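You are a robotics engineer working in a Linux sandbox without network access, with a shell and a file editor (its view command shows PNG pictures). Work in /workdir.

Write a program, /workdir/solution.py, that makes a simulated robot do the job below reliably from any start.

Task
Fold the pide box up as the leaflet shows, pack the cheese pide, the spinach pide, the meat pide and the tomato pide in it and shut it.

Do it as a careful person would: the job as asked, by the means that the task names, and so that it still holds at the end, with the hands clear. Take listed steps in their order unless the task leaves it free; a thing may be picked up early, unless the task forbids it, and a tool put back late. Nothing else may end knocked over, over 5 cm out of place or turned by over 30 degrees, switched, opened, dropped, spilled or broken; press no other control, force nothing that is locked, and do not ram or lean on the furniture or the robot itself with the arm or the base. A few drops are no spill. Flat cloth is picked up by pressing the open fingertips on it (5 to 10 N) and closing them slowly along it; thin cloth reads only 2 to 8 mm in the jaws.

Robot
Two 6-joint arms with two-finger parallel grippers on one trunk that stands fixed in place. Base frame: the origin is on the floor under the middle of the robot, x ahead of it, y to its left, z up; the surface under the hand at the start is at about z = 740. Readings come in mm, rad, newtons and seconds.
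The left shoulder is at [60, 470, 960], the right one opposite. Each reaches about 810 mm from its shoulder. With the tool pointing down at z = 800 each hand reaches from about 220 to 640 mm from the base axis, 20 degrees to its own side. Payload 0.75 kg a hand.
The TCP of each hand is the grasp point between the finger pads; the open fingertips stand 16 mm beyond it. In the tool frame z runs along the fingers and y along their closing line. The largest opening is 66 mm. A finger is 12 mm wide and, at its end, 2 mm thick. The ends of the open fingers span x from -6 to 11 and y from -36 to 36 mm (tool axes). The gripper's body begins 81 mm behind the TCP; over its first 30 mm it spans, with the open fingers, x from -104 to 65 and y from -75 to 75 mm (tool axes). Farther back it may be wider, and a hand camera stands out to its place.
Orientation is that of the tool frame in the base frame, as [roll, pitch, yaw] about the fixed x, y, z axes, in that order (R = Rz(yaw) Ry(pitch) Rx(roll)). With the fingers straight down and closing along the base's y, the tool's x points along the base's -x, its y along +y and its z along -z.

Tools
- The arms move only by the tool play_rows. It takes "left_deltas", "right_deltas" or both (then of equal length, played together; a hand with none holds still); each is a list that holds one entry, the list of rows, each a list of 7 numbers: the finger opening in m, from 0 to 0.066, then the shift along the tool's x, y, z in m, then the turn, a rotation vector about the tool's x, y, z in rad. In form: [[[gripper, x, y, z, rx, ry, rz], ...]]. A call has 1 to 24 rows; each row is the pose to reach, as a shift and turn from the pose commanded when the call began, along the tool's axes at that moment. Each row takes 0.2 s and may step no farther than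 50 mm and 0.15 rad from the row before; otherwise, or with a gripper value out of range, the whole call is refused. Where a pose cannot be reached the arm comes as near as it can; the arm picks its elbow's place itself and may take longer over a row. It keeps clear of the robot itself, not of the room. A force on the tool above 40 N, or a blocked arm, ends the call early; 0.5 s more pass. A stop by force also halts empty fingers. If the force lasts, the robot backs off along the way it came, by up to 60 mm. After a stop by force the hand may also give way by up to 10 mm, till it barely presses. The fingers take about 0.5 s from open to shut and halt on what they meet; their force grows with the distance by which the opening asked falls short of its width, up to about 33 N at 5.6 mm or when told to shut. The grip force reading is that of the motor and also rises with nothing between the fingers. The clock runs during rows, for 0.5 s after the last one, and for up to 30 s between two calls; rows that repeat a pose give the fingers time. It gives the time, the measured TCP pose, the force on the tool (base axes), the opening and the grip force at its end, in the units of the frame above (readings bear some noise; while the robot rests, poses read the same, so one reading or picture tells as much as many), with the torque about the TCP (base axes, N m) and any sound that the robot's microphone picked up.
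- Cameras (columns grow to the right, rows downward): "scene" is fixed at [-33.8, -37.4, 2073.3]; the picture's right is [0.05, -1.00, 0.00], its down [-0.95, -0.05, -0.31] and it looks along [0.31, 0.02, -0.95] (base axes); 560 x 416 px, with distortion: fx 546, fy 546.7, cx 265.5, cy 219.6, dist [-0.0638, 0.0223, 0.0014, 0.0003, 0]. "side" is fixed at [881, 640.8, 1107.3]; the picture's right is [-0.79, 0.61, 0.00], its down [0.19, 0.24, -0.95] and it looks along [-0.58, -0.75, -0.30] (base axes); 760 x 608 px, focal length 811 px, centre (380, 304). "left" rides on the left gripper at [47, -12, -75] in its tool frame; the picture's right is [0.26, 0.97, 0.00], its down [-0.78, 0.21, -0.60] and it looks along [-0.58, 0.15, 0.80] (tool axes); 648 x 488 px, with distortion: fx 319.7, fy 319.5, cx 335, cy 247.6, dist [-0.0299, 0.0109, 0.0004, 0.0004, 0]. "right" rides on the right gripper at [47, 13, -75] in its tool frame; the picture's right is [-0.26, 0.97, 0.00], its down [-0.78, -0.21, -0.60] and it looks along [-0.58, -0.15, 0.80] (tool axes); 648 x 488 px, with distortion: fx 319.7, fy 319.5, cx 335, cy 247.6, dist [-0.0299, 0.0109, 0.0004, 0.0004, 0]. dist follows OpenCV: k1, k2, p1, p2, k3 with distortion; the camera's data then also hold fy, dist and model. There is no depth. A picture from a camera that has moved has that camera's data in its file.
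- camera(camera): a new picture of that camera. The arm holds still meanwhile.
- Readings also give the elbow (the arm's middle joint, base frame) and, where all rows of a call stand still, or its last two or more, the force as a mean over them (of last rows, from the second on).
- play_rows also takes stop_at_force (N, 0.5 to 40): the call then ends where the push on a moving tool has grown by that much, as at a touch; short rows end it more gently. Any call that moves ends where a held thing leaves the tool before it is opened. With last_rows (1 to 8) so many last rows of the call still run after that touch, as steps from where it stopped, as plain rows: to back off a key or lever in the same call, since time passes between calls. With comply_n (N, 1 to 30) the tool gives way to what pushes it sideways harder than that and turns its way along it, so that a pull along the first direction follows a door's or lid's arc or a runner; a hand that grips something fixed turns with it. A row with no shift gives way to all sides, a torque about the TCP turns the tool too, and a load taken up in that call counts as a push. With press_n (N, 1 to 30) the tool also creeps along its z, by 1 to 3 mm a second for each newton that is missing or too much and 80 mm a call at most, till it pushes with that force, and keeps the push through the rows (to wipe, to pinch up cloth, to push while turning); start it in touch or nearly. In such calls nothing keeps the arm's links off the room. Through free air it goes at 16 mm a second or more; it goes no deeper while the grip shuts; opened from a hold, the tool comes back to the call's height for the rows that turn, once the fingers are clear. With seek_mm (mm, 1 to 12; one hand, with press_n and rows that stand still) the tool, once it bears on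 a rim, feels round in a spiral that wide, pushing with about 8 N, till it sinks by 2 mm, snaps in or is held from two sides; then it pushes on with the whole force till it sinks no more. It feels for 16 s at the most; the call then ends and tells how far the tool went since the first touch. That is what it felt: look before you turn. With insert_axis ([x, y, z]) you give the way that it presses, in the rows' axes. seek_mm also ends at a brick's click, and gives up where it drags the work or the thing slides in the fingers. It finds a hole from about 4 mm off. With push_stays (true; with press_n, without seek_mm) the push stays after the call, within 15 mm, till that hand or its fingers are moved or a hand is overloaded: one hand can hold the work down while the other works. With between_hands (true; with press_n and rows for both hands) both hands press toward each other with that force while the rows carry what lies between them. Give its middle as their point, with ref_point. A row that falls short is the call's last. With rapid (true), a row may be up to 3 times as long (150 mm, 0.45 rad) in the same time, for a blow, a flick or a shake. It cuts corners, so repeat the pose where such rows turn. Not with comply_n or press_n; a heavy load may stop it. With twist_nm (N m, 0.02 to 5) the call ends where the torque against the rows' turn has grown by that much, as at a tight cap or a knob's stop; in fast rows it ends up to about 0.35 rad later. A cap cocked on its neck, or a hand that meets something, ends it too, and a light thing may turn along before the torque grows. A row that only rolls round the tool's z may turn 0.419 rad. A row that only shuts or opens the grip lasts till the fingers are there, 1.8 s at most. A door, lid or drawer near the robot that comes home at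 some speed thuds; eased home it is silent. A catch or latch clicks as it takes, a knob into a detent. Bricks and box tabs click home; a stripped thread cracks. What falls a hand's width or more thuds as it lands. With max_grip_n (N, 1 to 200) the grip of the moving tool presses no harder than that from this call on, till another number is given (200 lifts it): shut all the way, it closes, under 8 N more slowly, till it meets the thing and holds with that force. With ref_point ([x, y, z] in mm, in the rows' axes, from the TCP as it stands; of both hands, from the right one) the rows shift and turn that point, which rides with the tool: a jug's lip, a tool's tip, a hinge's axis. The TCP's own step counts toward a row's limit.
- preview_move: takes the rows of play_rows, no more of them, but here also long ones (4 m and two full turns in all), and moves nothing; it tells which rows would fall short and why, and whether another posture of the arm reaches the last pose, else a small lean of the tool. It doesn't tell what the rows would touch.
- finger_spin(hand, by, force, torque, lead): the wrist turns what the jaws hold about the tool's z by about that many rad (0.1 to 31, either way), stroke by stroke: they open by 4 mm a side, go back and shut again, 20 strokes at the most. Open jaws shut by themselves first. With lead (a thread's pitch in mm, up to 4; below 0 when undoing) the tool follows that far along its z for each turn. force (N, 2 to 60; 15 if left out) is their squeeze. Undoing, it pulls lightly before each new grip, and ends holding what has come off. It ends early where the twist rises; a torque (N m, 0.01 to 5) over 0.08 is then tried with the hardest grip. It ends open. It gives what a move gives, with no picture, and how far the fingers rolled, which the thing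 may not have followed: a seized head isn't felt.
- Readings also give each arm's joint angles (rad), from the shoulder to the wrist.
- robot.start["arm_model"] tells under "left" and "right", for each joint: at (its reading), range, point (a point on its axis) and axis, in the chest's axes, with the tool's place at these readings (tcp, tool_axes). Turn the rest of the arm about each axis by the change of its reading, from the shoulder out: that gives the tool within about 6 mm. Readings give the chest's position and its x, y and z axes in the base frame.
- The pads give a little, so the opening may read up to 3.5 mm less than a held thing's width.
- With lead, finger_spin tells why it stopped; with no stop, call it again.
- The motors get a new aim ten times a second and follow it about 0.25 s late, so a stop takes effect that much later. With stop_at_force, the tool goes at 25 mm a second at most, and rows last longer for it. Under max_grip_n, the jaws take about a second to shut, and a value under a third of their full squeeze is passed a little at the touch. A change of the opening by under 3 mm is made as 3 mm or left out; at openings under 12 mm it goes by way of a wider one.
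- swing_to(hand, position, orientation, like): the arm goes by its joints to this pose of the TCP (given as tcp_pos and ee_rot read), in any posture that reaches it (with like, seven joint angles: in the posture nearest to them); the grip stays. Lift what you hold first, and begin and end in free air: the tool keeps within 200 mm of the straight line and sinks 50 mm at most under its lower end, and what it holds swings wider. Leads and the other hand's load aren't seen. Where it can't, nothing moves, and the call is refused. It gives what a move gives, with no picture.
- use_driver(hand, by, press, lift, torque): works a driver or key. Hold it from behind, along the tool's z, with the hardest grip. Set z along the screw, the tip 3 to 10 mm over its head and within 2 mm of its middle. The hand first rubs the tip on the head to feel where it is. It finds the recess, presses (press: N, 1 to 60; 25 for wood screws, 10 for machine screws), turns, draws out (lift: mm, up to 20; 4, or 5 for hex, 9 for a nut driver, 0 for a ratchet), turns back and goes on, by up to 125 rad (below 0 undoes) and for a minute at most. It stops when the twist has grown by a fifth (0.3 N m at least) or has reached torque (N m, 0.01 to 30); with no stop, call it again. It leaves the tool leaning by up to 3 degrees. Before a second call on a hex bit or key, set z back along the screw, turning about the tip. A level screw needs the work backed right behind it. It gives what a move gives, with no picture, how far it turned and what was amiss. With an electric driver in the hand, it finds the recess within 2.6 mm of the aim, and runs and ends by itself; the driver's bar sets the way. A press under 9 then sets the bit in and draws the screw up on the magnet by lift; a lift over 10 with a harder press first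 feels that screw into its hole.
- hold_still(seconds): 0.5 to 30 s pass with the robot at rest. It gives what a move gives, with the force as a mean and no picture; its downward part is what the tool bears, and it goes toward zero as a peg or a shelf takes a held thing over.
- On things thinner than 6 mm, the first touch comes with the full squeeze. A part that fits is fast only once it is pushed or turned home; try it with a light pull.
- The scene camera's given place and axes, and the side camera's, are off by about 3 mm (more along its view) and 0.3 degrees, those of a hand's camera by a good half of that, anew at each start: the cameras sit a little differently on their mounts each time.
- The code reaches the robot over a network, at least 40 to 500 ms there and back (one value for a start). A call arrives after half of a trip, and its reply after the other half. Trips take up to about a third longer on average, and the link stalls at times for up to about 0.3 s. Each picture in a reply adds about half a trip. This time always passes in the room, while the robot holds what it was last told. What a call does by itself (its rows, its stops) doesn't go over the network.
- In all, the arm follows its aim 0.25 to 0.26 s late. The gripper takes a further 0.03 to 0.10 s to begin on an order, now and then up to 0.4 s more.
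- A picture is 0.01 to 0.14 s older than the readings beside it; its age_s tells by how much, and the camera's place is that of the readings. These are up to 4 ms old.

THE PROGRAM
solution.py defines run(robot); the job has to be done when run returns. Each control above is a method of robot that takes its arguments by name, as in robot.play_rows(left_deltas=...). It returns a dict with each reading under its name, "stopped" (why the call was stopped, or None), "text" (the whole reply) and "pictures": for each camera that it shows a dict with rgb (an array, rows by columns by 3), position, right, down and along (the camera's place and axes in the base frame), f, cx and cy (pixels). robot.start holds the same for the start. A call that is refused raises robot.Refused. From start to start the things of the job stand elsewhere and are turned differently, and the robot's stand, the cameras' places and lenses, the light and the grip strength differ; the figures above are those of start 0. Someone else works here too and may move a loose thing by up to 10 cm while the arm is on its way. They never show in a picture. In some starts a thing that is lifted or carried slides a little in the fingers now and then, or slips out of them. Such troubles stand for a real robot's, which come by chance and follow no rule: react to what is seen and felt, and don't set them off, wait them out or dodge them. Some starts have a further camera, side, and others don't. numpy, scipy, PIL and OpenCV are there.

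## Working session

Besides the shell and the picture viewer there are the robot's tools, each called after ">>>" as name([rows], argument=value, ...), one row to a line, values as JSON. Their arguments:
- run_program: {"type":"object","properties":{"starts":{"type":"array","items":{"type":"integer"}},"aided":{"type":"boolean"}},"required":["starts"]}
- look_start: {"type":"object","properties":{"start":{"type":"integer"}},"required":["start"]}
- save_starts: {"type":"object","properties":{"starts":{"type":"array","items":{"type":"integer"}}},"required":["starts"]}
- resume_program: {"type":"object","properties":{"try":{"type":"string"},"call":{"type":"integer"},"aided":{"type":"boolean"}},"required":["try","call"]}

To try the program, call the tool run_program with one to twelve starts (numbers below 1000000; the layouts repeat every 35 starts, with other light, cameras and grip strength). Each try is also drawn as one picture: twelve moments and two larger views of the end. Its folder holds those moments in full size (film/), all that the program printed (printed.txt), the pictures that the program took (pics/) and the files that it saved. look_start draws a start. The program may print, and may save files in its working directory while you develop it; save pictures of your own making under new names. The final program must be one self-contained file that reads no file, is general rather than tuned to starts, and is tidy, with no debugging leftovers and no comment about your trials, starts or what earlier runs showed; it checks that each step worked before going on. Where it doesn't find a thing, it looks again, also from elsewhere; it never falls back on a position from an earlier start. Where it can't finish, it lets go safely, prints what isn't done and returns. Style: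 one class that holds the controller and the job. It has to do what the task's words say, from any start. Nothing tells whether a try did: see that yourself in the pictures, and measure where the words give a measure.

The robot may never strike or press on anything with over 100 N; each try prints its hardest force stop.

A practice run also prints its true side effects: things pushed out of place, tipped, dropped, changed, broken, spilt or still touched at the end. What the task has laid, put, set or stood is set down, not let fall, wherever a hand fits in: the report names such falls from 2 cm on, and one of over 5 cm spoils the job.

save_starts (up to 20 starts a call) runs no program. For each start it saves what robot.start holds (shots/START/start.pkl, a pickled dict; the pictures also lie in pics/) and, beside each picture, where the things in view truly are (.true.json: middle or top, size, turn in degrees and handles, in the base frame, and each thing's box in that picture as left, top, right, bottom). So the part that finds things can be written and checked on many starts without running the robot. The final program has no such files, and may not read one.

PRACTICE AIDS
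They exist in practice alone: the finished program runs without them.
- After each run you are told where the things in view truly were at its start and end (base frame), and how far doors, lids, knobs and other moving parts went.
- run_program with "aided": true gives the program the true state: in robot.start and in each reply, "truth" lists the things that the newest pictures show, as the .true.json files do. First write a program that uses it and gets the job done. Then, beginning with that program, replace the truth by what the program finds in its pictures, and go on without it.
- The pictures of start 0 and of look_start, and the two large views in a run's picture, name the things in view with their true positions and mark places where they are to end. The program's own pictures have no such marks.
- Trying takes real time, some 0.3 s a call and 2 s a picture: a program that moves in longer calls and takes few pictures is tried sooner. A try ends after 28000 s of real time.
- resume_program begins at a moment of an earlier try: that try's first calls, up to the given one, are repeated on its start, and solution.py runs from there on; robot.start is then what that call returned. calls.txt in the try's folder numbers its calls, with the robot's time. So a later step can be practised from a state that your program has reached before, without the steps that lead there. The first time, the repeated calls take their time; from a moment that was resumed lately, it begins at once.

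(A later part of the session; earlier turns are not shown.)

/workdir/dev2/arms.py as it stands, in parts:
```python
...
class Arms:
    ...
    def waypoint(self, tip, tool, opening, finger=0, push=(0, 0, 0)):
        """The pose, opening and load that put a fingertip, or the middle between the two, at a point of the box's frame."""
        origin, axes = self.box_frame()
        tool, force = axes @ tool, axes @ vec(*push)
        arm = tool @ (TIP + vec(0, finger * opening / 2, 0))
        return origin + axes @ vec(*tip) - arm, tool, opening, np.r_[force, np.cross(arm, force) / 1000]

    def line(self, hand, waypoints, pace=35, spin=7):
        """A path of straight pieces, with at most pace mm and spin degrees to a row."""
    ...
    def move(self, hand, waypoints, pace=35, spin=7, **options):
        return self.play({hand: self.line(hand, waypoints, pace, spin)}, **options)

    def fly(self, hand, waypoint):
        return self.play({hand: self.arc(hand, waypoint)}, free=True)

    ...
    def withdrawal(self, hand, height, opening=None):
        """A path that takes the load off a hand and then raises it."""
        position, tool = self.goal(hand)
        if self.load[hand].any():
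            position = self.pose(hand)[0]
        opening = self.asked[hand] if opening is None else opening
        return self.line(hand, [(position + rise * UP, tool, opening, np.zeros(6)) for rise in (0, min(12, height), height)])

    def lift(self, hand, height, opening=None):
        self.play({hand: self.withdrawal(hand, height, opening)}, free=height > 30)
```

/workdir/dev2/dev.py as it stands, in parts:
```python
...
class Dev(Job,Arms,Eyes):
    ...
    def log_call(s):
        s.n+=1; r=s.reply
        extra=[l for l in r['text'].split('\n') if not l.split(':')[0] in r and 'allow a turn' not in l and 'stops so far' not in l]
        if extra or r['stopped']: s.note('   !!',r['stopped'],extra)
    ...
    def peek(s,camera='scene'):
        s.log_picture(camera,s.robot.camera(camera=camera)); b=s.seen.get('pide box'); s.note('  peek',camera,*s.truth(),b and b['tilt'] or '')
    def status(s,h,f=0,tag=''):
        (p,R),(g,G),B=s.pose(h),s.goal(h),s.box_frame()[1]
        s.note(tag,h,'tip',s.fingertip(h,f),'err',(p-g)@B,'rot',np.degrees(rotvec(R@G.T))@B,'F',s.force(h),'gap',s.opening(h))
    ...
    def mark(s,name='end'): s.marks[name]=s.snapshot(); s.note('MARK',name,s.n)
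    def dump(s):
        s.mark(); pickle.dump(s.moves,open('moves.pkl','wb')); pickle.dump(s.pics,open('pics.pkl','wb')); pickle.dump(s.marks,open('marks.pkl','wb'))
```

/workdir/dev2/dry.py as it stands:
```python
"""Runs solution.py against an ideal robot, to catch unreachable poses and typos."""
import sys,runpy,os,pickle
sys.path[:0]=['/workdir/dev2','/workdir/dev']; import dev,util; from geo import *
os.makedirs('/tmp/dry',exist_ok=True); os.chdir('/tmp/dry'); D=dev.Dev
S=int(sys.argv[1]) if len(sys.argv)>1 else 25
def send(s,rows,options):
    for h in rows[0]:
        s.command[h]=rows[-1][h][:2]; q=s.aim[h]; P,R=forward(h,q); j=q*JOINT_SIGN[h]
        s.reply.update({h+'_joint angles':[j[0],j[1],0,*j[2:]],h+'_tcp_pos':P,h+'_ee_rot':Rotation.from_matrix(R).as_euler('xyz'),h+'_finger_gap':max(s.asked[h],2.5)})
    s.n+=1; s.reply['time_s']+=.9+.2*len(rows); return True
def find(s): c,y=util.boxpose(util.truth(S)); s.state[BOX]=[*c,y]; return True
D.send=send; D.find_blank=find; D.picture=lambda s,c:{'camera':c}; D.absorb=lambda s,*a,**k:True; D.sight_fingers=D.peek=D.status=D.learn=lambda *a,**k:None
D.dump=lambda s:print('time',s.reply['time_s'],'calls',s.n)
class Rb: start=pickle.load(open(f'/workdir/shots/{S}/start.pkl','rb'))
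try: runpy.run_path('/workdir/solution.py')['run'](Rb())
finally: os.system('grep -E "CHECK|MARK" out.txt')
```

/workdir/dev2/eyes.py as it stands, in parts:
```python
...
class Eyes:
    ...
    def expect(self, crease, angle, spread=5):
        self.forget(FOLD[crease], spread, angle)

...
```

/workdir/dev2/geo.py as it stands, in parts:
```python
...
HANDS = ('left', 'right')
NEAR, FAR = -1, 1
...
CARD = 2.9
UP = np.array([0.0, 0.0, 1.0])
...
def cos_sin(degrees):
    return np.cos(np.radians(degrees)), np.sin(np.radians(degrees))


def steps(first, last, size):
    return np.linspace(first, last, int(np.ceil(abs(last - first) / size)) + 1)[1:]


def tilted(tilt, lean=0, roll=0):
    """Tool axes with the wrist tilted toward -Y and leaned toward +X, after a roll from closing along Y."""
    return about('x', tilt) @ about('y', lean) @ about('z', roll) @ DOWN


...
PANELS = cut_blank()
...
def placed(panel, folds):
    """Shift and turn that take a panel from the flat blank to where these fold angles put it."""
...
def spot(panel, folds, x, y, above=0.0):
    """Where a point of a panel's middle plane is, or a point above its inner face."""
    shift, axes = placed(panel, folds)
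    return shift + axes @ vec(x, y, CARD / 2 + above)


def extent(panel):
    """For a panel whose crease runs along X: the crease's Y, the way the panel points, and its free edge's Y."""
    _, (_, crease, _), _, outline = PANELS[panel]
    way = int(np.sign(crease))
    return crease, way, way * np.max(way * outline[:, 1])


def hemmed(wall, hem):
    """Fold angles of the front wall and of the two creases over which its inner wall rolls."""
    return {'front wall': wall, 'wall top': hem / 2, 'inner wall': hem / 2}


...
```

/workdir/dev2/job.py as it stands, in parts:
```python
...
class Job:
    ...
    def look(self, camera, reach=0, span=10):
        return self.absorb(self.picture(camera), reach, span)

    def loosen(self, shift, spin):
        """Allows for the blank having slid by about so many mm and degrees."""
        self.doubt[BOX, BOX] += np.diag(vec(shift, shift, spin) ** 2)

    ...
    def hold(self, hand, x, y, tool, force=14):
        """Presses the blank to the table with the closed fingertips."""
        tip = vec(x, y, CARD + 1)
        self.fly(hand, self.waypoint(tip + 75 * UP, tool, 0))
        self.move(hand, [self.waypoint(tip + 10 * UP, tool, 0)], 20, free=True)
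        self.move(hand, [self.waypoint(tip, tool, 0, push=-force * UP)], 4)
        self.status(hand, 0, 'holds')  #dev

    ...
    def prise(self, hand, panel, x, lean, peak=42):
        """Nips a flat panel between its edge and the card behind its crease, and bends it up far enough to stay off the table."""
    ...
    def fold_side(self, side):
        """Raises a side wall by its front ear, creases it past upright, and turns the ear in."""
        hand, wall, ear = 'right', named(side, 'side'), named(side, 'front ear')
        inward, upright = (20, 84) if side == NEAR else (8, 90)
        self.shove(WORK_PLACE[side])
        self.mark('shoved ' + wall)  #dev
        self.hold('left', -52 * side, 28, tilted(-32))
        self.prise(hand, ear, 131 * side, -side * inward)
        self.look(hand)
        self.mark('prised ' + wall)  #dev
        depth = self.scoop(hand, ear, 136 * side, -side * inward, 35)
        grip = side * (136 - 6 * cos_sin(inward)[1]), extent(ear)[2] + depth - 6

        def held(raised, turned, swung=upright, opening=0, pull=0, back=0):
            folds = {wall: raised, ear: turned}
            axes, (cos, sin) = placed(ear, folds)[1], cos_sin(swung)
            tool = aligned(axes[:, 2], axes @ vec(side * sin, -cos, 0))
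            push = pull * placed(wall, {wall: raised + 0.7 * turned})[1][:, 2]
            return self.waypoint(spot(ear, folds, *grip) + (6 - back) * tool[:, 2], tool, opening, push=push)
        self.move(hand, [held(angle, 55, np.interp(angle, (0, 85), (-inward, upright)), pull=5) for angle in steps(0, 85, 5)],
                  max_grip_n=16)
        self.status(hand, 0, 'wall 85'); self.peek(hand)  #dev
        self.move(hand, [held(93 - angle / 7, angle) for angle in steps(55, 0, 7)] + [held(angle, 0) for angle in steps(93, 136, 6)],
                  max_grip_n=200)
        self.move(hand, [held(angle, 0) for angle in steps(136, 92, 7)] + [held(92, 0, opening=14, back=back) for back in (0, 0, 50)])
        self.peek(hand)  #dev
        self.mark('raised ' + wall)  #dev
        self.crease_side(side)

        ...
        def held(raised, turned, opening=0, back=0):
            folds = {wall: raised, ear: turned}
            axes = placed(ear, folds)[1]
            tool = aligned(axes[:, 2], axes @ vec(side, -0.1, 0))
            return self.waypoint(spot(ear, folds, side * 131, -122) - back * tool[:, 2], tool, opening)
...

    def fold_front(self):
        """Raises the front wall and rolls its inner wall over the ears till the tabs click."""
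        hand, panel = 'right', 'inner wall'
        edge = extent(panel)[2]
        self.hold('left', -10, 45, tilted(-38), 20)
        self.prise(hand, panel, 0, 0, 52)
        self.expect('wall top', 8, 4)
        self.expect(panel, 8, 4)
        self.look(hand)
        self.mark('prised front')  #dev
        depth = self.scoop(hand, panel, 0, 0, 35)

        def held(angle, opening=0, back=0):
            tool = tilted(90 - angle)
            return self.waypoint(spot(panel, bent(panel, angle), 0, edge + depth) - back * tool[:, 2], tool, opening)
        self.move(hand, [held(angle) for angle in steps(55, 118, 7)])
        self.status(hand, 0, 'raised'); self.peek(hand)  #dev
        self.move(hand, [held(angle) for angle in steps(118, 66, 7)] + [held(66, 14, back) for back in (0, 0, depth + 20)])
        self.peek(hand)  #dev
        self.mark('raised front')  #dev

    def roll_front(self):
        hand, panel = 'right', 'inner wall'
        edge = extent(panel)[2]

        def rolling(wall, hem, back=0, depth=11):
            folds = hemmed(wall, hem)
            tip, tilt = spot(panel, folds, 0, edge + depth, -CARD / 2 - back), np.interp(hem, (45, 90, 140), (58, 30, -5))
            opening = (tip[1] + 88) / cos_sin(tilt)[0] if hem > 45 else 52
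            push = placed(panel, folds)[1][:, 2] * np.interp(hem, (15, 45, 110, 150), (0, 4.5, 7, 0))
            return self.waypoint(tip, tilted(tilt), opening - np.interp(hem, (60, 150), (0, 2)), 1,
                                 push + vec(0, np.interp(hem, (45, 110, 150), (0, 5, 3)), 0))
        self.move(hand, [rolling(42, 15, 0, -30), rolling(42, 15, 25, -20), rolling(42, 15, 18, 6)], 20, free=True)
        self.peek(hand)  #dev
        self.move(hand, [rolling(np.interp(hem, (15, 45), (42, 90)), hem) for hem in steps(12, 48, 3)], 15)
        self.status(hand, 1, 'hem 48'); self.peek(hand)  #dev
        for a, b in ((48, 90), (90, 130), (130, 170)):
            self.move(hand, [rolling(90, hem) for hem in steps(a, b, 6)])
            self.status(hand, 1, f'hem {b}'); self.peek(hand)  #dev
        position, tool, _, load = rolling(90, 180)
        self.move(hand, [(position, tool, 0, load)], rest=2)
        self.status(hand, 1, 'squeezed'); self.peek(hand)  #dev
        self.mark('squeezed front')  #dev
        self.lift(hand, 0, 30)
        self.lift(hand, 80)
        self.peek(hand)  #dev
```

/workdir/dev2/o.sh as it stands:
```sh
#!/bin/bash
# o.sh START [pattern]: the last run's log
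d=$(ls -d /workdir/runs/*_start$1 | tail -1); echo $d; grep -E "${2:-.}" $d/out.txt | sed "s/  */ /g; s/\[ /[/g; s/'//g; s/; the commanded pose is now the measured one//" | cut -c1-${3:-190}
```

```bash
cd /workdir; dev2/o.sh 25 'peek|!!|wall|hem|squeezed|pinched|back|ear|MARK|CHECK|BAD' 200; dev2/o.sh 4 'peek|!!|CHECK|BAD' 200
```

```text
/workdir/runs/037_start25
[12 20s] MARK calibrated 12
[26 44s] MARK shoved far side 26
[38 60s] squeezed right tip [129.4 -81.4 2.1] err [-0.1 -0.2 -0.8] rot [0.1 0. 0.5] F [5.8 1.7 17.8] gap 60.7
[42 68s] MARK prised far side 42
[46 77s] pinched right tip [137.9 -113.4 44.1] err [0.7 -1. 0.8] rot [-0.1 -0.3 0. ] F [1.5 -1.6 2.2] gap 2.1
[47 82s] wall 85 right tip [65.2 -116.3 24.1] err [-1.1 -0.5 0.9] rot [0. 0.6 -0.4] F [-3.6 -5. 5.1] gap 2.5
[48 82s] peek right [304.5 -89.5 4. ] {fs: 84, ffe: 57} 
[51 89s] peek right [304.6 -89.6 4. ] {fs: 68, ffe: 16} 
[51 89s] MARK raised far side 51
[53 95s] wall 173 right tip [81.8 -66.3 20.1] err [7.7 -0.3 12.1] rot [0.6 -1.6 -0.5] F [3.4 -2.8 22. ] gap 39.3
[54 95s] peek right [303.3 -90.6 3.3] {fs: 147, ffe: -28, fbe: -27} 
[55 97s] back right tip [118.5 -65.5 40.9] err [1.7 0.6 1.8] rot [0.1 -0.1 -0.3] F [-0.3 -0.7 -1.6] gap 39.8
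[56 97s] peek right [303.3 -90.7 3.3] {fs: 82, ffe: -7, fbe: -16} 
[58 100s] pinched right tip [108.5 -118.5 22. ] err [-0.4 3.4 1.2] rot [0.2 -0.1 0.4] F [0.2 1.8 3.6] gap 2.3
[59 100s] peek right [303.7 -90.8 3.4] {fs: 90, fbe: -16} 
[60 106s] ear 162 right tip [103.1 -57.5 24. ] err [2.2 -10.9 2.2] rot [-1.4 0.5 2.9] F [-12.2 -15.8 7.6] gap 4.4
[61 106s] peek right [305. -89.6 4.1] {fs: 76, ffe: 151, fbe: -16} 
[65 112s] MARK folded far side 65
[75 124s] MARK shoved near side 75
[86 139s] squeezed right tip [-130.3 -82.3 3.5] err [-0.4 -0.5 -0.9] rot [-0.2 -0.2 -0.3] F [3. 3.6 14.4] gap 60.0
[90 148s] MARK prised near side 90
[94 156s] pinched right tip [-141.1 -112.3 42.3] err [-1.3 -0.9 0.6] rot [-0.2 0.3 -0. ] F [0.7 -0.3 1.8] gap 2.1
[95 161s] wall 85 right tip [-69.2 -114.3 22.4] err [-0.3 -0.4 0.7] rot [0.2 0.1 -0.4] F [-4.7 -1. 2.8] gap 2.3
[96 161s] peek right [342.9 -78.1 5.6] {ns: 83, nfe: 54, fs: 78, ffe: 81, fbe: -16} 
[99 168s] peek right [343.2 -78.9 5.8] {ns: 68, nfe: 10, fs: 78, ffe: 81, fbe: -16} 
[99 168s] MARK raised near side 99
[101 174s] !! stopped in row 11 (right hand): the force on the tool passed its limit at 44 N (the readings are from after the stop) []
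[102 175s] wall 173 right tip [-74.2 -65.3 21.6] err [-0.1 0.2 0.1] rot [0.1 0. -0. ] F [-2.9 -0.6 4.2] gap 39.6
[103 175s] peek right [343.9 -78.7 6. ] {ns: 150, nfe: -44, nbe: -43, fs: 78, ffe: 81, fbe: -16} 
[104 178s] back right tip [-114.5 -64.7 39.2] err [2.2 1.2 0.2] rot [0.5 -0.4 -0. ] F [-0.8 1. 0.4] gap 39.6
[105 178s] peek right [343.9 -78.2 6. ] {ns: 87, nfe: -16, nbe: -21, fs: 78, ffe: 81, fbe: -16} 
[107 181s] pinched right tip [-105.8 -118.4 21.2] err [2.9 3.4 0.3] rot [0.6 -0.3 0. ] F [1. 1.9 -0.7] gap 2.1
[108 181s] peek right [343.9 -78.1 6. ] {ns: 92, nfe: 2, fs: 78, ffe: 81, fbe: -16} 
[109 186s] ear 162 right tip [-97.1 -51.3 22.8] err [4.3 -5.1 0.9] rot [-0.4 -0.2 -2.7] F [1. -5.6 4.7] gap 2.5
[110 186s] peek right [343.3 -78. 6. ] {ns: 82, nfe: 154, nbe: -21, fs: 78, ffe: 81, fbe: -16} 
[114 192s] see right BAD 32/32 tip [-65.3 -89.5 82.2] moved [-1.2 0.5 1.1] box [347.2 -74. 5.7] err [3.6 -14. -1. ] {ns: 88, nfe: 85, fs: 78, ffe: 86} {ns: 84, nfe: 82, fs: 78, ffe: 80, fbe: -16}
[114 192s] MARK folded near side 114
[119 200s] see right BAD 11/30 tip [-0. -167. 73.7] moved [-1.2 1.5 0. ] box [346.9 -75.6 5.5] err [3. -14.8 -1.2] {ns: 88, nfe: 85, fs: 78, ffe: 87} {ns: 84, nfe: 82, nbe: -21, fs: 78, ffe: 80, fbe: 
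[121 202s] see right BAD 10/30 tip [0.1 -167.6 28.9] moved [-1.1 1.1 -0.1] box [346.8 -75.3 5.5] err [2.9 -14.5 -1.2] {ns: 88, nfe: 85, fs: 78, ffe: 87} {ns: 84, nfe: 82, nbe: -21, fs: 78, ffe: 80, fb
[127 211s] squeezed right tip [-1.6 -136.1 1.9] err [-0.3 1.9 -0.5] rot [0.3 -0. -0.1] F [3.2 4.7 18.5] gap 44.9
[131 219s] see right BAD 15/34 tip [0.9 -159.7 36.5] moved [1.6 0.3 -0.5] box [349.8 -74.8 3.3] err [5.8 -13.7 -3.4] {ns: 88, nfe: 85, fs: 78, ffe: 86} {ns: 84, nfe: 82, nbe: -21, fs: 78, ffe: 80, fbe
[131 219s] MARK prised front 131
[135 229s] pinched right tip [-0.2 -149.7 59.9] err [-0.2 -0.1 0.3] rot [0.1 0.1 0.1] F [1.3 0. 0.6] gap 0.0
[137 232s] peek right [344.4 -61.7 6.6] {ns: 84, nfe: 82, nbe: -21, fs: 78, ffe: 80, fbe: -16} 
[139 236s] peek right [344.4 -61.8 6.6] {ns: 84, nfe: 82, nbe: -21, fs: 78, ffe: 80, fbe: -16} 
[139 236s] MARK raised front 139
[141 239s] peek right [344.4 -61.8 6.6] {ns: 84, nfe: 82, nbe: -21, fs: 78, ffe: 80, fbe: -16} 
[142 243s] hem 48 right tip [-3.4 -57.3 76.5] err [-3.4 1.5 -3.1] rot [-0.6 0.4 0.3] F [-0.8 -0.9 -1.7] gap 52.0
[143 243s] peek right [344.4 -61.8 6.6] {ns: 84, nfe: 82, nbe: -21, fs: 78, ffe: 80, fbe: -16} 
[144 246s] hem 90 right tip [-3.9 -48. 49.7] err [-3.6 -0.7 -5.4] rot [-0.8 0.5 0.6] F [-0.5 0.3 -1.6] gap 46.0
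[145 246s] peek right [344.4 -61.8 6.6] {ns: 84, nfe: 82, nbe: -21, fs: 78, ffe: 80, fbe: -16} 
[146 249s] hem 130 right tip [-1.7 -52.8 28.8] err [-1.7 0.4 -2.2] rot [-0.1 0.1 0. ] F [-3.5 -3.7 -0.1] gap 32.9
[147 249s] peek right [344.4 -61.8 6.6] {ns: 84, nfe: 82, nbe: -21, fs: 78, ffe: 80, fbe: -16} 
[148 252s] hem 170 right tip [0.2 -69.1 17.6] err [0.2 3.1 1.6] rot [0.5 0. 0.2] F [2.6 2. -1.3] gap 13.6
[149 252s] peek right [344.4 -61.8 6.6] {ns: 84, nfe: 82, nbe: -21, fs: 78, ffe: 80, fbe: -16} 
[150 254s] squeezed right tip [0.3 -77.6 16.5] err [0.3 4.4 1.7] rot [0.4 -0.3 0.4] F [2.9 2.1 -2.5] gap 0.0
[151 254s] peek right [344.5 -61.8 6.6] {ns: 84, nfe: 82, nbe: -21, fs: 78, ffe: 80, fbe: -16} 
[151 254s] MARK squeezed front 151
[154 257s] peek right [344.5 -61.8 6.6] {ns: 84, nfe: 82, nbe: -21, fs: 78, ffe: 80, fbe: -16} 
[154 257s] MARK end 154
/workdir/runs/037_start4
[47 72s] peek right [307. -92.4 2.4] {fs: 84, ffe: 57} 
[50 80s] peek right [307.3 -92.6 2.3] {fs: 69, ffe: 15} 
[53 84s] peek right [305.8 -93.1 1.8] {fs: 147, ffe: -26, fbe: -25} 
[55 87s] peek right [305.7 -93.1 1.8] {fs: 81, ffe: -4, fbe: -14} 
[58 90s] peek right [306. -93.2 1.8] {fs: 90, fbe: -14} 
[60 95s] peek right [307.5 -91.7 2.8] {fs: 78, ffe: 151, fbe: -14} 
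[61 99s] CHECK left stand 10 line [186, 217]
[63 101s] see left BAD 18/4 tip [-55.8 20.7 75.5] moved [-0.3 -11.2 3.5] box [307.1 -81.2 2.4] err [1.6 -10.9 0.2] {fs: 88, ffe: 85} {fs: 78, ffe: 80, fbe: -14}
[64 101s] see right BAD 12/37 tip [66.9 -81.9 78.7] moved [3.4 3. -0.1] box [306.4 -89.9 1.5] err [1. -19.6 -0.7] {fs: 82, ffe: 85} {fs: 78, ffe: 80, fbe: -14}
[66 103s] see left BAD 24/20 tip [17.7 186.2 83.6] moved [-1.3 -0.2 0.2] box [307. -89.1 3.1] err [1.6 -18.8 0.9] {fs: 76, ffe: 85} {fs: 78, ffe: 80, fbe: -14}
[67 103s] see right BAD 8/41 tip [23.1 -78.9 82. ] moved [4.4 1.2 -0.5] box [308.8 -88.8 -1.4] err [3.4 -18.5 -3.7] {fs: 88, ffe: 85} {fs: 78, ffe: 80, fbe: -14}
[101 148s] peek right [349.6 -83.1 3.5] {ns: 83, nfe: 54, fs: 78, ffe: 80, fbe: -14} 
[104 156s] peek right [349.5 -83.2 3.5] {ns: 67, nfe: 9, fs: 78, ffe: 80, fbe: -14} 
[106 161s] !! stopped in row 11 (right hand): the force on the tool passed its limit at 42 N (the readings are from after the stop) []
[108 162s] peek right [350.2 -83.3 3.6] {ns: 150, nfe: -43, fs: 78, ffe: 80, fbe: -14} 
[110 164s] peek right [350.1 -82.7 3.8] {ns: 86, nfe: -22, fs: 78, ffe: 80, fbe: -14} 
[113 167s] peek right [349.8 -83. 4. ] {ns: 91, nfe: 2, fs: 78, ffe: 80, fbe: -14} 
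[115 172s] peek right [349.2 -82. 4.1] {ns: 82, nfe: 153, nbe: -23, fs: 78, ffe: 80, fbe: -14} 
[119 177s] see right BAD 27/34 tip [-64.2 -84.4 81.9] moved [-2.1 0.6 1.7] box [348.5 -75.2 5.7] err [0. -11.2 1.3] {ns: 88, nfe: 85, fs: 77, ffe: 84} {ns: 82, nfe: 80, fs: 78, ffe: 80, fbe: -14}
[124 184s] see right BAD 12/30 tip [2.7 -165.9 72.1] moved [0.5 0. 0.2] box [346.1 -75.3 5.5] err [-2.6 -9.6 1.2] {ns: 88, nfe: 85, fs: 77, ffe: 84} {ns: 82, nfe: 80, nbe: -23, fs: 78, ffe: 80, fbe: -
[126 185s] see right BAD 11/30 tip [1.4 -168.1 28.4] moved [0.5 0.8 0.4] box [345.8 -76. 5.7] err [-3. -10.2 1.3] {ns: 88, nfe: 85, fs: 76, ffe: 84} {ns: 82, nfe: 80, nbe: -23, fs: 78, ffe: 80, fbe: -
[134 199s] see right BAD 16/32 tip [9.4 -159.6 34.7] moved [6.7 -1.5 -1.8] box [348.5 -74.8 1.8] err [-0.4 -8.7 -2.7] {WT: 3, IW: 2, ns: 88, nfe: 85, fs: 74, ffe: 86} {ns: 82, nfe: 80, nbe: -23, fs: 7
[140 211s] peek right [349.2 -66.4 4.4] {ns: 82, nfe: 80, nbe: -23, fs: 78, ffe: 80, fbe: -14} 
[142 214s] peek right [349.3 -66.4 4.4] {ns: 82, nfe: 80, nbe: -23, fs: 78, ffe: 80, fbe: -14} 
[144 217s] peek right [349.3 -66.4 4.4] {ns: 82, nfe: 80, nbe: -23, fs: 78, ffe: 80, fbe: -14} 
[146 220s] peek right [349.3 -66.5 4.3] {ns: 82, nfe: 80, nbe: -23, fs: 78, ffe: 80, fbe: -14} 
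[148 223s] peek right [349.3 -66.6 4.3] {ns: 82, nfe: 80, nbe: -23, fs: 78, ffe: 80, fbe: -14} 
[150 226s] peek right [349.3 -66.6 4.3] {ns: 82, nfe: 80, nbe: -23, fs: 78, ffe: 80, fbe: -14} 
[152 228s] peek right [349.3 -66.6 4.3] {ns: 82, nfe: 80, nbe: -23, fs: 78, ffe: 80, fbe: -14} 
[154 230s] peek right [349.3 -66.7 4.4] {ns: 82, nfe: 80, nbe: -23, fs: 78, ffe: 80, fbe: -14} 
[157 232s] peek right [349.3 -66.7 4.4] {ns: 82, nfe: 80, nbe: -23, fs: 78, ffe: 80, fbe: -14} 
```

```bash
cd /workdir; python3 - <<'E'
p='dev2/job.py'; s=open(p).read()
a=s.index("        self.move(hand, [held(angle, 0) for angle in steps(136, 92, 7)]")
b=s.index("    def fold_front")
s=s[:a]+'''        if side == FAR:  #dev
            self.reply = self.robot.hold_still(seconds=15); self.n += 1  #dev
        else:  #dev
            self.move(hand, [held(angle, 0) for _ in range(3) for angle in [*steps(140, 95, 8), *steps(95, 140, 8)]], spin=8.3)  #dev
        self.status(hand, 0, 'wall 140'); self.peek(hand)  #dev
        self.move(hand, [held(angle, 0) for angle in steps(140, 90, 7)]
                  + [held(max(84, 90 - angle / 8), angle) for angle in steps(0, 150, 8)], spin=8.3)
        self.status(hand, 0, 'ear 150'); self.peek(hand)  #dev
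        self.move(hand, [held(84, angle) for angle in steps(150, 84, 8)]
                  + [held(86, 84, opening=16, back=back) for back in (0, 0, 60)], spin=8.3)
        self.expect(wall, 74, 6)
        self.expect(ear, 80, 10)
        self.loosen(3, 1.5)
        self.lift('left', 70, 66)
        for camera in HANDS:
            self.look(camera, span=15)
        self.mark('folded ' + wall)  #dev

'''+s[b:]
s=s.replace("steps(93, 136, 6)]","steps(93, 140, 6)]").replace("        self.move(hand, [held(angle, 0) for angle in steps(140, 90, 7)]\n","        self.move(hand, [held(angle, 0) for angle in steps(140, 90, 7)]\n")
a=s.index("        def rolling(")
b=s.index("        self.move(hand, [(position, tool, 0, load)], rest=2)")
s=s[:a]+'''        def rolling(angle, back=0, depth=11):
            wall = np.interp(angle, (62, 97, 130, 185, 208, 231, 270), (42, 62, 70, 70, 80, 86, 90))
            folds, tilt = hemmed(wall, angle - wall), np.interp(angle, (130, 160, 185, 208, 231, 270), (58, 45, 25, 11, 1, -5))
            tip, inward = spot(panel, folds, 0, edge + depth, -CARD / 2 - back), placed('front wall', folds)[1][:, 2]
            span = (tip - spot('front wall', folds, 0, -100, -CARD / 2)) @ inward / cos_sin(wall + tilt)[1]
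            push = placed(panel, folds)[1][:, 2] * np.interp(angle, (62, 110, 190, 240), (0, 4, 8, 0))
            return self.waypoint(tip, tilted(tilt), span - np.interp(angle, (150, 240), (0, 2)) if angle > 130 else 44, 1,
                                 push + inward * np.interp(angle, (170, 210, 250), (0, 5, 3)))
        self.move(hand, [rolling(62, 0, -30), rolling(62, 25, -20), rolling(62, 18, 6)], 20, free=True)
        for a, b in ((55, 130), (130, 160), (160, 185), (185, 215), (215, 260)):
            self.move(hand, [rolling(angle) for angle in steps(a, b, 6)], 15)
            self.status(hand, 1, f'hem {b}'); self.peek(hand)  #dev
        position, tool, _, load = rolling(270)
'''+s[b:]
open(p,'w').write(s)
p='dev2/arms.py'; s=open(p).read()
s=s.replace('''        opening = self.asked[hand] if opening is None else opening
        return self.line(hand, [(position + rise * UP, tool, opening, np.zeros(6)) for rise in (0, min(12, height), height)])''','''        openings = (self.asked[hand], self.asked[hand], self.asked[hand] if opening is None else opening)
        return self.line(hand, [(position + rise * UP, tool, opening, np.zeros(6))
                                for rise, opening in zip((0, min(12, height), height), openings)])''')
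open(p,'w').write(s)
E
cat > solution.py <<'E'
import sys; sys.path.insert(0,'/workdir/dev2')
from dev import *
def run(robot):
    a=Dev(robot,resume=('037_start25','calibrated'))
    try:
        a.fold_side(FAR); a.fold_side(NEAR); a.fold_front(); a.roll_front()
    finally: a.dump()
E
sed -i "s/^class Rb: start=/class Rb:\n    def hold_still(s,seconds): return D.last.reply\n    start=/; s/    s.n+=1; s.reply\['time_s'\]/    D.last=s; s.n+=1; s.reply['time_s']/" dev2/dry.py; python3 dev2/dry.py
```

```text
[17 31s] MARK shoved far side 17
[29 53s] MARK prised far side 29
[40 82s] MARK folded far side 40
[45 91s] MARK shoved near side 45
[57 113s] MARK prised near side 57
[69 153s] MARK folded near side 69
[81 175s] MARK prised front 81
[87 191s] MARK raised front 87
[94 207s] MARK squeezed front 94
time 209.8999999999999 calls 96
```

>>> resume_program(try="037_start25", call=12, aided=true)

```text
start 25: the program ran to its end; ended at 252 s after 131 calls; force stops 3, the hardest at 48 N; side effects: pide box is still touched; picture: runs/038_start25/film.png
truly, at the start (base frame, mm): pide box middle [354.0, -22.0, 741.0], turned 13.0 degrees; cheese pide middle [562.0, -204.0, 763.0], turned 90.0 degrees; pide box inside top [353.0, -21.0, 743.0], turned 13.0 degrees; spinach pide middle [569.0, -50.0, 762.0], turned 85.0 degrees; meat pide middle [576.0, 103.0, 762.0], turned 89.0 degrees; tomato pide middle [584.0, 257.0, 763.0], turned 84.0 degrees; pide box wall top middle [385.0, -157.0, 741.0], turned to -0.0 degrees (shut 90.0, open 0.0); pide box inner wall middle [392.0, -183.0, 741.0], turned to -0.0 degrees (shut 90.0, open 0.0); pide box front wall middle [379.0, -130.0, 741.0], turned to -0.0 degrees (shut 90.0, open 0.0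); pide box left front ear middle [248.0, -163.0, 741.0], turned to -0.0 degrees (shut 90.0, open 0.0); pide box right front ear middle [511.0, -101.0, 741.0], turned to -0.0 degrees (shut 90.0, open 0.0); pide box left side middle [222.0, -53.0, 741.0], turned to 0.0 degrees (shut 90.0, open 0.0); pide box back wall middle [328.0, 86.0, 741.0], turned to -0.0 degrees (shut 90.0, open 0.0); pide box right side middle [486.0, 9.0, 741.0], turned to 0.0 degrees (shut 90.0, open 0.0); pide box lid middle [304.0, 188.0, 741.0], turned to 0.0 degrees (shut 90.0, open 0.0); pide box right back ear middle [460.0, 116.0, 741.0], turned to 0.0 degrees (shut 90.0, open 0.0)
truly, at the end (base frame, mm): pide box middle [349.0, -74.0, 741.0], turned 6.0 degrees; cheese pide middle [562.0, -204.0, 763.0], turned 90.0 degrees; pide box inside top [348.0, -72.0, 743.0], turned 6.0 degrees; spinach pide middle [569.0, -50.0, 762.0], turned 85.0 degrees; meat pide middle [576.0, 103.0, 762.0], turned 89.0 degrees; tomato pide middle [584.0, 257.0, 763.0], turned 84.0 degrees; pide box back wall middle [337.0, 36.0, 742.0], turned to 0.2 degrees (shut 90.0, open 0.0); pide box inner wall middle [361.0, -186.0, 811.0], turned to 29.1 degrees (shut 90.0, open 0.0); pide box wall top middle [361.0, -188.0, 784.0], turned to 13.1 degrees (shut 90.0, open 0.0); pide box left side middle [231.0, -86.0, 765.0], turned to 73.1 degrees (shut 90.0, open 0.0); pide box left back ear middle [218.0, 23.0, 764.0], turned to -1.2 degrees (shut 90.0, open 0.0); pide box right side middle [466.0, -61.0, 765.0], turned to 75.2 degrees (shut 90.0, open 0.0); pide box right back ear middle [454.0, 49.0, 764.0], turned to -1.1 degrees (shut 90.0, open 0.0); pide box front wall middle [359.0, -173.0, 761.0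], turned to 55.4 degrees (shut 90.0, open 0.0); pide box right front ear middle [447.0, -152.0, 772.0], turned to 79.2 degrees (shut 90.0, open 0.0); pide box left front ear middle [268.0, -172.0, 773.0], turned to 78.8 degrees (shut 90.0, open 0.0)
truly, parts that move: pide box wall top turns from 90 (shut) to 0 (open) degrees: -0 at the start, -0.4 to 28.8 on the way, 13.1 at the end; pide box inner wall turns from 90 (shut) to 0 (open) degrees: -0 at the start, -0 to 54.2 on the way, 29.1 at the end; pide box front wall turns from 90 (shut) to 0 (open) degrees: -0 at the start, -0.2 to 97.5 on the way, 55.4 at the end; pide box left front ear turns from 90 (shut) to 0 (open) degrees: -0 at the start, -1.7 to 149.8 on the way, 78.8 at the end; pide box right front ear turns from 90 (shut) to 0 (open) degrees: -0 at the start, -0.7 to 151 on the way, 79.2 at the end; pide box left side turns from 90 (shut) to 0 (open) degrees: 0 at the start, 0 to 135.6 on the way, 73.1 at the end; pide box back wall turns from 90 (shut) to 0 (open) degrees: -0 at the start, -0.1 to 0.3 on the way, 0.2 at the end; pide box right side turns from 90 (shut) to 0 (open) degrees: 0 at the start, 0 to 135.6 on the way, 75.2 at the end
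```

```bash
cd /workdir; dev2/o.sh 25 'peek|!!|wall|hem|squeezed|pinched|back|ear|MARK|CHECK|BAD' 200
```

```text
/workdir/runs/038_start25
[26 37s] MARK shoved far side 26
[39 54s] squeezed right tip [128.7 -81.9 2.3] err [-0.2 -0.4 -0.9] rot [0.1 -0. 0.5] F [7.6 5.3 17. ] gap 60.5
[43 62s] MARK prised far side 43
[47 72s] pinched right tip [136.7 -113.8 42.5] err [-0.4 -1.3 -1. ] rot [-0.1 0.1 0.1] F [-0.4 0.3 0.4] gap 2.1
[48 76s] wall 85 right tip [65.5 -117.1 23.2] err [-0.8 -1.3 0.1] rot [0. 0.2 -0.7] F [-1.9 -3.7 4. ] gap 2.3
[49 76s] peek right [304.5 -88.8 3.9] {fs: 82, ffe: 56} 
[51 96s] wall 140 right tip [96.2 -140.9 11.9] err [-1.8 -0.6 -0.8] rot [-0.3 0.4 0.3] F [-0.5 0.4 2.5] gap 2.3
[52 96s] peek right [305.1 -88.6 4.1] {fs: 136, fbe: -2} 
[54 104s] ear 150 right tip [86.4 -39.9 19.8] err [1.5 -6.2 -2.2] rot [-0.7 0.2 -0.7] F [-5.2 -7.7 0.8] gap 2.1
[55 104s] peek right [304.7 -89.4 3.8] {fs: 84, ffe: 151} 
[59 110s] MARK folded far side 59
[69 122s] MARK shoved near side 69
[80 137s] squeezed right tip [-131.5 -80.1 3.1] err [-0.4 -0.3 -1.1] rot [-0.1 -0. -0.3] F [2.5 3.9 16.1] gap 60.7
[84 146s] MARK prised near side 84
[88 154s] pinched right tip [-140.6 -111. 40. ] err [-0.4 -0.3 -0.7] rot [-0.3 -0. 0.2] F [1.2 1.2 -0.6] gap 2.1
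[89 159s] wall 85 right tip [-70.1 -112.6 22.3] err [-0.1 0.6 0.6] rot [0.2 -0.2 0. ] F [-6.2 -2.1 3.5] gap 2.3
[90 159s] peek right [345.8 -77.4 5.1] {ns: 82, nfe: 55, fs: 80, ffe: 79} 
[93 173s] wall 140 right tip [-96.7 -136.1 12.5] err [2. -0.6 0.6] rot [0.1 -0.9 -0.3] F [-1.1 -1.9 3.9] gap 2.3
[94 173s] peek right [345.9 -78.3 5.1] {ns: 136, nbe: -2, fs: 80, ffe: 79} 
[96 181s] ear 150 right tip [-85.6 -39.5 20.1] err [1.4 -1.7 -0.6] rot [-0.5 -0.1 0. ] F [-1.6 -3.7 0.2] gap 2.1
[97 181s] peek right [345.8 -78.4 5.1] {ns: 84, nfe: 150, fs: 80, ffe: 79} 
[101 187s] MARK folded near side 101
[112 202s] squeezed right tip [-1.4 -140. 1.7] err [-0.6 -0.8 -1.1] rot [0. 0. 0.4] F [3.6 2.4 13.8] gap 46.9
[116 211s] MARK prised front 116
[120 221s] pinched right tip [0. -153.6 57.2] err [0.1 -4.2 -1.8] rot [-0.2 0.2 0.2] F [-0.1 -5.4 2.6] gap 2.3
[122 225s] peek right [346.5 -76.6 5.4] {FW: 85, WT: 6, IW: 28, ns: 74, nfe: 88, fs: 77, ffe: 88} 
[124 228s] peek right [346.6 -76.6 5.5] {FW: 42, IW: 20, ns: 74, nfe: 79, fs: 77, ffe: 79} 
[124 228s] MARK raised front 124
[126 235s] hem 130 right tip [-1.9 -80. 79.5] err [-1.8 0.5 -1.1] rot [-0.1 0.2 0.3] F [-1.8 -0.2 0.9] gap 43.7
[127 235s] peek right [346.7 -76.8 5.4] {FW: 88, WT: 4, IW: 25, ns: 73, nfe: 89, fs: 76, ffe: 89} 
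[128 237s] hem 160 right tip [-0.8 -66.4 70. ] err [-0.6 1.8 4.2] rot [0.5 -0.5 0.5] F [-2.5 -1.2 7.1] gap 44.4
[129 237s] peek right [346.7 -76.8 5.4] {FW: 93, WT: 11, IW: 39, ns: 73, nfe: 100, fs: 76, ffe: 103} 
[130 239s] hem 185 right tip [-0.5 -59.1 61.1] err [-0.4 4.7 10.5] rot [0.9 -0.6 0.4] F [-8.4 -4.8 20. ] gap 38.9
[131 239s] peek right [346.6 -76.7 5.5] {FW: 95, WT: 20, IW: 54, ns: 75, nfe: 109, fs: 76, ffe: 113} 
[132 242s] !! stopped in row 5 (right hand): the force on the tool passed its limit at 41 N (the readings are from after the stop) []
[133 242s] hem 215 right tip [0.3 -57.4 59.7] err [-0.1 0.2 -0.1] rot [0.1 0. -0.2] F [1.7 1.4 2.2] gap 36.1
[134 242s] peek right [347.1 -76.1 5.6] {FW: 95, WT: 23, IW: 54, ns: 76, nfe: 113, fs: 76, ffe: 115} 
[135 244s] !! stopped in row 4 (right hand): the force on the tool passed its limit at 46 N (the readings are from after the stop) []
[136 245s] hem 260 right tip [2.3 -54.6 58.7] err [-0.1 -0. -0.3] rot [0.1 -0.1 -0. ] F [2.2 1. 3.7] gap 28.3
[137 245s] peek right [348.4 -74.4 6. ] {FW: 95, WT: 25, IW: 54, ns: 77, nfe: 113, fs: 77, ffe: 116} 
[138 247s] !! stopped in row 4 (right hand): the force on the tool passed its limit at 48 N (the readings are from after the stop) []
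[139 248s] squeezed right tip [4.9 -62.6 58.1] err [0.1 -0.2 -0.2] rot [0.1 -0. -0.1] F [1.5 1.2 6.2] gap 0.0
[140 248s] peek right [348.6 -73.9 6.2] {FW: 96, WT: 29, IW: 48, ns: 76, nfe: 118, fs: 76, ffe: 121} 
[140 248s] MARK squeezed front 140
[143 252s] peek right [348.6 -73.7 6.2] {FW: 55, WT: 13, IW: 29, ns: 73, nfe: 79, fs: 75, ffe: 79} 
[143 252s] MARK end 143
```

```bash
cd /workdir; python3 - <<'E'
p='dev2/job.py'; s=open(p).read()
a=s.index("        if side == FAR:  #dev")
b=s.index("        self.status(hand, 0, 'wall 140')")
s=s[:a]+"        self.wait(12)\n"+s[b:]
s=s.replace("steps(0, 150, 8)","steps(0, 158, 8)").replace("steps(150, 84, 8)","steps(158, 88, 8)").replace("held(86, 84, opening=16","held(86, 88, opening=16").replace("self.expect(ear, 80, 10)","self.expect(ear, 84, 10)").replace("self.expect(wall, 74, 6)","self.expect(wall, 77, 6)")
a=s.index("        def held(angle, opening=0, back=0):")
b=s.index("        self.mark('raised front')")
s=s[:a]+'''        def held(wall, hem, strain=0, opening=0, back=0):
            tool = tilted(90 - wall - hem)
            return self.waypoint(spot(panel, hemmed(wall, hem), 0, edge + depth) - back * tool[:, 2], tool, opening,
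                                 push=strain * (9 * tool[:, 1] + 5 * tool[:, 2]))
        self.move(hand, [held(wall, 21 + (wall - 34) / 7) for wall in steps(34, 90, 7)], rest=10)
        self.status(hand, 0, 'raised'); self.peek(hand)  #dev
        self.move(hand, [held(90 - 65 * t, 29 + 86 * t, t) for t in steps(0, 1, 0.1)], rest=10)
        self.status(hand, 0, 'hemmed'); self.peek(hand)  #dev
        self.move(hand, [held(42 - 17 * t, 58 + 57 * t, t) for t in steps(1, 0, 0.15)]
                  + [held(42, 58, 0, 14, back) for back in (0, 0, depth + 20)])
        self.peek(hand)  #dev
'''+s[b:]
s=s.replace("(62, 97, 130, 185, 208, 231, 270), (42, 62, 70, 70, 80, 86, 90)","(100, 135, 160, 185, 208, 231, 270), (42, 60, 68, 72, 80, 86, 90)")
s=s.replace("np.interp(angle, (62, 110, 190, 240), (0, 4, 8, 0))","np.interp(angle, (100, 190, 240), (0, 7, 0))")
s=s.replace("[rolling(62, 0, -30), rolling(62, 25, -20), rolling(62, 18, 6)]","[rolling(100, 0, -30), rolling(100, 25, -20), rolling(100, 18, 8)]")
s=s.replace("((55, 130), (130, 160)","((94, 135), (135, 160)")
open(p,'w').write(s)
p='dev2/arms.py'; s=open(p).read()
s=s.replace('''    def fly(self''','''    def wait(self, seconds):
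        self.reply = self.robot.hold_still(seconds=seconds)
        self.log_call()  #dev

    def fly(self''')
open(p,'w').write(s)
E
cat > solution.py <<'E'
import sys; sys.path.insert(0,'/workdir/dev2')
from dev import *
def run(robot):
    a=Dev(robot,resume=('038_start25','prised front'))
    try:
        a.fold_front(True); a.roll_front()
    finally: a.dump()
E
python3 - <<'E'
p='/workdir/dev2/job.py'; s=open(p).read()
s=s.replace('''    def fold_front(self):''','''    def fold_front(self, skip=False):''')
a=s.index("        self.hold('left', -10, 45"); b=s.index("        self.mark('prised front')")
s=s[:a]+"        if not skip:\n"+''.join('    '+l+'\n' for l in s[a:b].splitlines())+s[b:]
open(p,'w').write(s)
E
python3 dev2/dry.py
```

```text
[116 211s] MARK prised front 116
[124 235s] MARK raised front 124
[131 251s] MARK squeezed front 131
time 254.2 calls 133
```

>>> resume_program(try="038_start25", call=116, aided=true)

```text
start 25: the program ran to its end; ended at 259 s after 29 calls; force stops 2, the hardest at 47 N; side effects: pide box is still touched; picture: runs/039_start25/film.png
truly, at the start (base frame, mm): pide box middle [354.0, -22.0, 741.0], turned 13.0 degrees; cheese pide middle [562.0, -204.0, 763.0], turned 90.0 degrees; pide box inside top [353.0, -21.0, 743.0], turned 13.0 degrees; spinach pide middle [569.0, -50.0, 762.0], turned 85.0 degrees; meat pide middle [576.0, 103.0, 762.0], turned 89.0 degrees; tomato pide middle [584.0, 257.0, 763.0], turned 84.0 degrees; pide box wall top middle [385.0, -157.0, 741.0], turned to -0.0 degrees (shut 90.0, open 0.0); pide box inner wall middle [392.0, -183.0, 741.0], turned to -0.0 degrees (shut 90.0, open 0.0); pide box front wall middle [379.0, -130.0, 741.0], turned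 to -0.0 degrees (shut 90.0, open 0.0); pide box left front ear middle [248.0, -163.0, 741.0], turned to -0.0 degrees (shut 90.0, open 0.0); pide box right front ear middle [511.0, -101.0, 741.0], turned to -0.0 degrees (shut 90.0, open 0.0); pide box left side middle [222.0, -53.0, 741.0], turned to 0.0 degrees (shut 90.0, open 0.0); pide box back wall middle [328.0, 86.0, 741.0], turned to -0.0 degrees (shut 90.0, open 0.0); pide box right side middle [486.0, 9.0, 741.0], turned to 0.0 degrees (shut 90.0, open 0.0); pide box lid middle [304.0, 188.0, 741.0], turned to 0.0 degrees (shut 90.0, open 0.0); pide box right back ear middle [460.0, 116.0, 741.0], turned to 0.0 degrees (shut 90.0, open 0.0)
truly, at the end (base frame, mm): pide box middle [348.0, -75.0, 741.0], turned 6.0 degrees; cheese pide middle [562.0, -204.0, 763.0], turned 90.0 degrees; pide box inside top [348.0, -73.0, 743.0], turned 6.0 degrees; spinach pide middle [569.0, -50.0, 762.0], turned 85.0 degrees; meat pide middle [576.0, 103.0, 762.0], turned 89.0 degrees; tomato pide middle [584.0, 257.0, 763.0], turned 84.0 degrees; pide box back wall middle [336.0, 36.0, 742.0], turned to 0.2 degrees (shut 90.0, open 0.0); pide box inner wall middle [360.0, -185.0, 807.0], turned to 58.0 degrees (shut 90.0, open 0.0); pide box wall top middle [361.0, -192.0, 782.0], turned to 1.5 degrees (shut 90.0, open 0.0); pide box left side middle [231.0, -87.0, 765.0], turned to 76.4 degrees (shut 90.0, open 0.0); pide box left back ear middle [219.0, 23.0, 765.0], turned to -1.2 degrees (shut 90.0, open 0.0); pide box right side middle [463.0, -62.0, 765.0], turned to 80.8 degrees (shut 90.0, open 0.0); pide box right back ear middle [452.0, 47.0, 765.0], turned to -1.1 degrees (shut 90.0, open 0.0); pide box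 front wall middle [359.0, -175.0, 761.0], turned to 52.5 degrees (shut 90.0, open 0.0); pide box right front ear middle [444.0, -153.0, 770.0], turned to 80.4 degrees (shut 90.0, open 0.0); pide box left front ear middle [269.0, -172.0, 772.0], turned to 78.8 degrees (shut 90.0, open 0.0)
truly, parts that move: pide box wall top turns from 90 (shut) to 0 (open) degrees: -0 at the start, -0.4 to 10.2 on the way, 1.5 at the end; pide box inner wall turns from 90 (shut) to 0 (open) degrees: -0 at the start, -0 to 103.9 on the way, 58 at the end; pide box front wall turns from 90 (shut) to 0 (open) degrees: -0 at the start, -0.2 to 92.7 on the way, 52.5 at the end; pide box left front ear turns from 90 (shut) to 0 (open) degrees: -0 at the start, -1.7 to 149.8 on the way, 78.8 at the end; pide box right front ear turns from 90 (shut) to 0 (open) degrees: -0 at the start, -0.7 to 151 on the way, 80.4 at the end; pide box left side turns from 90 (shut) to 0 (open) degrees: 0 at the start, 0 to 135.6 on the way, 76.4 at the end; pide box back wall turns from 90 (shut) to 0 (open) degrees: -0 at the start, -0.1 to 0.2 on the way, 0.2 at the end; pide box right side turns from 90 (shut) to 0 (open) degrees: 0 at the start, 0 to 135.6 on the way, 80.8 at the end
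```

```bash
cd /workdir; dev2/o.sh 25 . 200
```

```text
/workdir/runs/039_start25
[116 211s] MARK prised front 116
[118 216s] before edge right tip [-0.2 -189.3 3.7] err [-0.1 0.2 0.9] rot [0.1 0.2 0. ] F [0.4 0.3 -1.6] gap 45.1
[120 221s] pinched right tip [-0.1 -154.2 57.3] err [-0.1 -4.8 -1.7] rot [-0.5 -0. 0.2] F [-1.6 -6.8 1.4] gap 2.3
[122 228s] raised right tip [-0.9 -69.8 85.6] err [-0.9 -0.3 1.7] rot [-0.4 0.3 0.2] F [-6.5 -7.9 5.2] gap 2.1
[123 228s] peek right [346.6 -76.3 5.5] {FW: 88, WT: 6, IW: 28, ns: 74, nfe: 89, fs: 77, ffe: 89} 
[124 233s] hemmed right tip [-0.6 -108. 48.2] err [-0.3 -1.6 -0.7] rot [0.2 0.6 -0.6] F [-7.8 -8.8 7. ] gap 2.1
[125 233s] peek right [346.7 -76.4 5.5] {FW: 26, WT: 10, IW: 104, ns: 74, nfe: 79, fs: 77, ffe: 79} 
[127 236s] peek right [346.8 -76.6 5.5] {FW: 38, IW: 58, ns: 74, nfe: 79, fs: 77, ffe: 79} 
[127 236s] MARK raised front 127
[129 243s] hem 135 right tip [0.4 -85.8 74.3] err [0.3 -0.1 -1.2] rot [-0.3 0.2 -0.2] F [-0.6 -0.1 -1.6] gap 43.9
[130 243s] peek right [346.8 -76.7 5.5] {FW: 65, WT: 3, IW: 72, ns: 73, nfe: 80, fs: 76, ffe: 82} 
[131 245s] hem 160 right tip [0.7 -68.9 65.9] err [0.8 0.6 0.5] rot [0.2 -0.6 0.2] F [-0.6 -0.7 2.8] gap 44.4
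[132 245s] peek right [346.9 -76.7 5.5] {FW: 73, WT: 5, IW: 85, ns: 73, nfe: 87, fs: 76, ffe: 85} 
[133 247s] hem 185 right tip [0.9 -53.8 59.3] err [0.9 7.3 7.6] rot [1.1 -0.3 -0.1] F [-3.1 4.4 14. ] gap 41.6
[134 247s] peek right [346.9 -76.7 5.5] {FW: 88, WT: 5, IW: 85, ns: 75, nfe: 108, fs: 77, ffe: 96} 
[135 250s] hem 215 right tip [1.1 -47.7 53.1] err [1. 7.3 18.6] rot [1.4 -0.9 0.3] F [-17. -13.5 27.1] gap 38.6
[136 250s] peek right [346.9 -76.7 5.5] {FW: 93, WT: 7, IW: 86, ns: 80, nfe: 117, fs: 80, ffe: 104} 
[137 252s] !! stopped in row 3 (right hand): the force on the tool passed its limit at 40 N (the readings are from after the stop) []
[138 252s] hem 260 right tip [2.8 -45.9 53. ] err [0.4 -0.2 0.2] rot [0.2 -0.1 -0. ] F [3.2 0.8 3.8] gap 40.2
[139 252s] peek right [347.1 -76.4 5.7] {FW: 92, WT: 6, IW: 89, ns: 81, nfe: 112, fs: 80, ffe: 104} 
[140 254s] !! stopped in row 4 (right hand): the force on the tool passed its limit at 47 N (the readings are from after the stop) []
[141 255s] squeezed right tip [6.1 -48.5 52.1] err [-0.2 0.5 -0.3] rot [0.3 -0.1 -0.1] F [2.7 2.2 4.2] gap 36.3
[142 255s] peek right [347.7 -75.3 5.7] {FW: 92, WT: 7, IW: 90, ns: 82, nfe: 105, fs: 81, ffe: 101} 
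[142 255s] MARK squeezed front 142
[145 259s] peek right [348.1 -74.5 6.1] {FW: 52, IW: 58, ns: 76, nfe: 79, fs: 81, ffe: 80} 
[145 259s] MARK end 145
```

```bash
cd /workdir; python3 - <<'E'
p='dev2/job.py'; s=open(p).read()
s=s.replace("        self.wait(12)\n","        self.wait(20); self.wait(20 if side == FAR else 10)\n")
s=s.replace("held(max(84, 90 - angle / 8), angle)","held(max(86, 90 - angle / 8), angle)")
s=s.replace("[held(84, angle) for angle in steps(158, 88, 8)]","[held(np.interp(angle, (88, 120), (91, 86)), angle) for angle in steps(158, 88, 8)]").replace("held(86, 88, opening=16","held(91, 88, opening=16").replace("self.expect(wall, 77, 6)","self.expect(wall, 87, 6)")
a=s.index("        if not skip:"); b=s.index("        self.mark('prised front')")
s=s[:a]+'''        self.hold('left', -10, 45, tilted(-38), 20)
        self.prise(hand, 'wall top', 0, 0, 48)
        self.look(hand)
'''+s[b:]
s=s.replace("def fold_front(self, skip=False)","def fold_front(self)")
s=s.replace("(100, 135, 160, 185, 208, 231, 270), (42, 60, 68, 72, 80, 86, 90)","(100, 135, 160, 185, 208), (42, 62, 76, 88, 90)")
s=s.replace("(130, 160, 185, 208, 231, 270), (58, 45, 25, 11, 1, -5)","(130, 160, 185, 208, 231, 270), (56, 40, 20, 8, 0, -5)")
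open(p,'w').write(s)
p='dev2/geo.py'; s=open(p).read()
s=s.replace("    return {'front wall': wall, 'wall top': hem / 2, 'inner wall': hem / 2}","    top = min(0.9 * hem, 90 + 0.2 * (180 - hem))\n    return {'front wall': wall, 'wall top': top, 'inner wall': hem - top}")
s=s.replace('''    _, (_, crease, _), _, outline = PANELS[panel]
''','''    crease, outline = PANELS[panel][1][1], PANELS['inner wall' if panel == 'wall top' else panel][3]
''')
open(p,'w').write(s)
E
cat > solution.py <<'E'
import sys; sys.path.insert(0,'/workdir/dev2')
from dev import *
def run(robot):
    a=Dev(robot,resume=('037_start25','calibrated'))
    try:
        a.fold_side(FAR); a.fold_side(NEAR); a.fold_front(); a.roll_front()
    finally: a.dump()
E
python3 dev2/dry.py
```

```text
[17 31s] MARK shoved far side 17
[29 53s] MARK prised far side 29
[41 83s] MARK folded far side 41
[46 92s] MARK shoved near side 46
[58 114s] MARK prised near side 58
[70 143s] MARK folded near side 70
[82 165s] MARK prised front 82
[88 181s]    CHECK right hands 14 line [214]
[90 189s] MARK raised front 90
[97 205s] MARK squeezed front 97
time 207.89999999999998 calls 99
```

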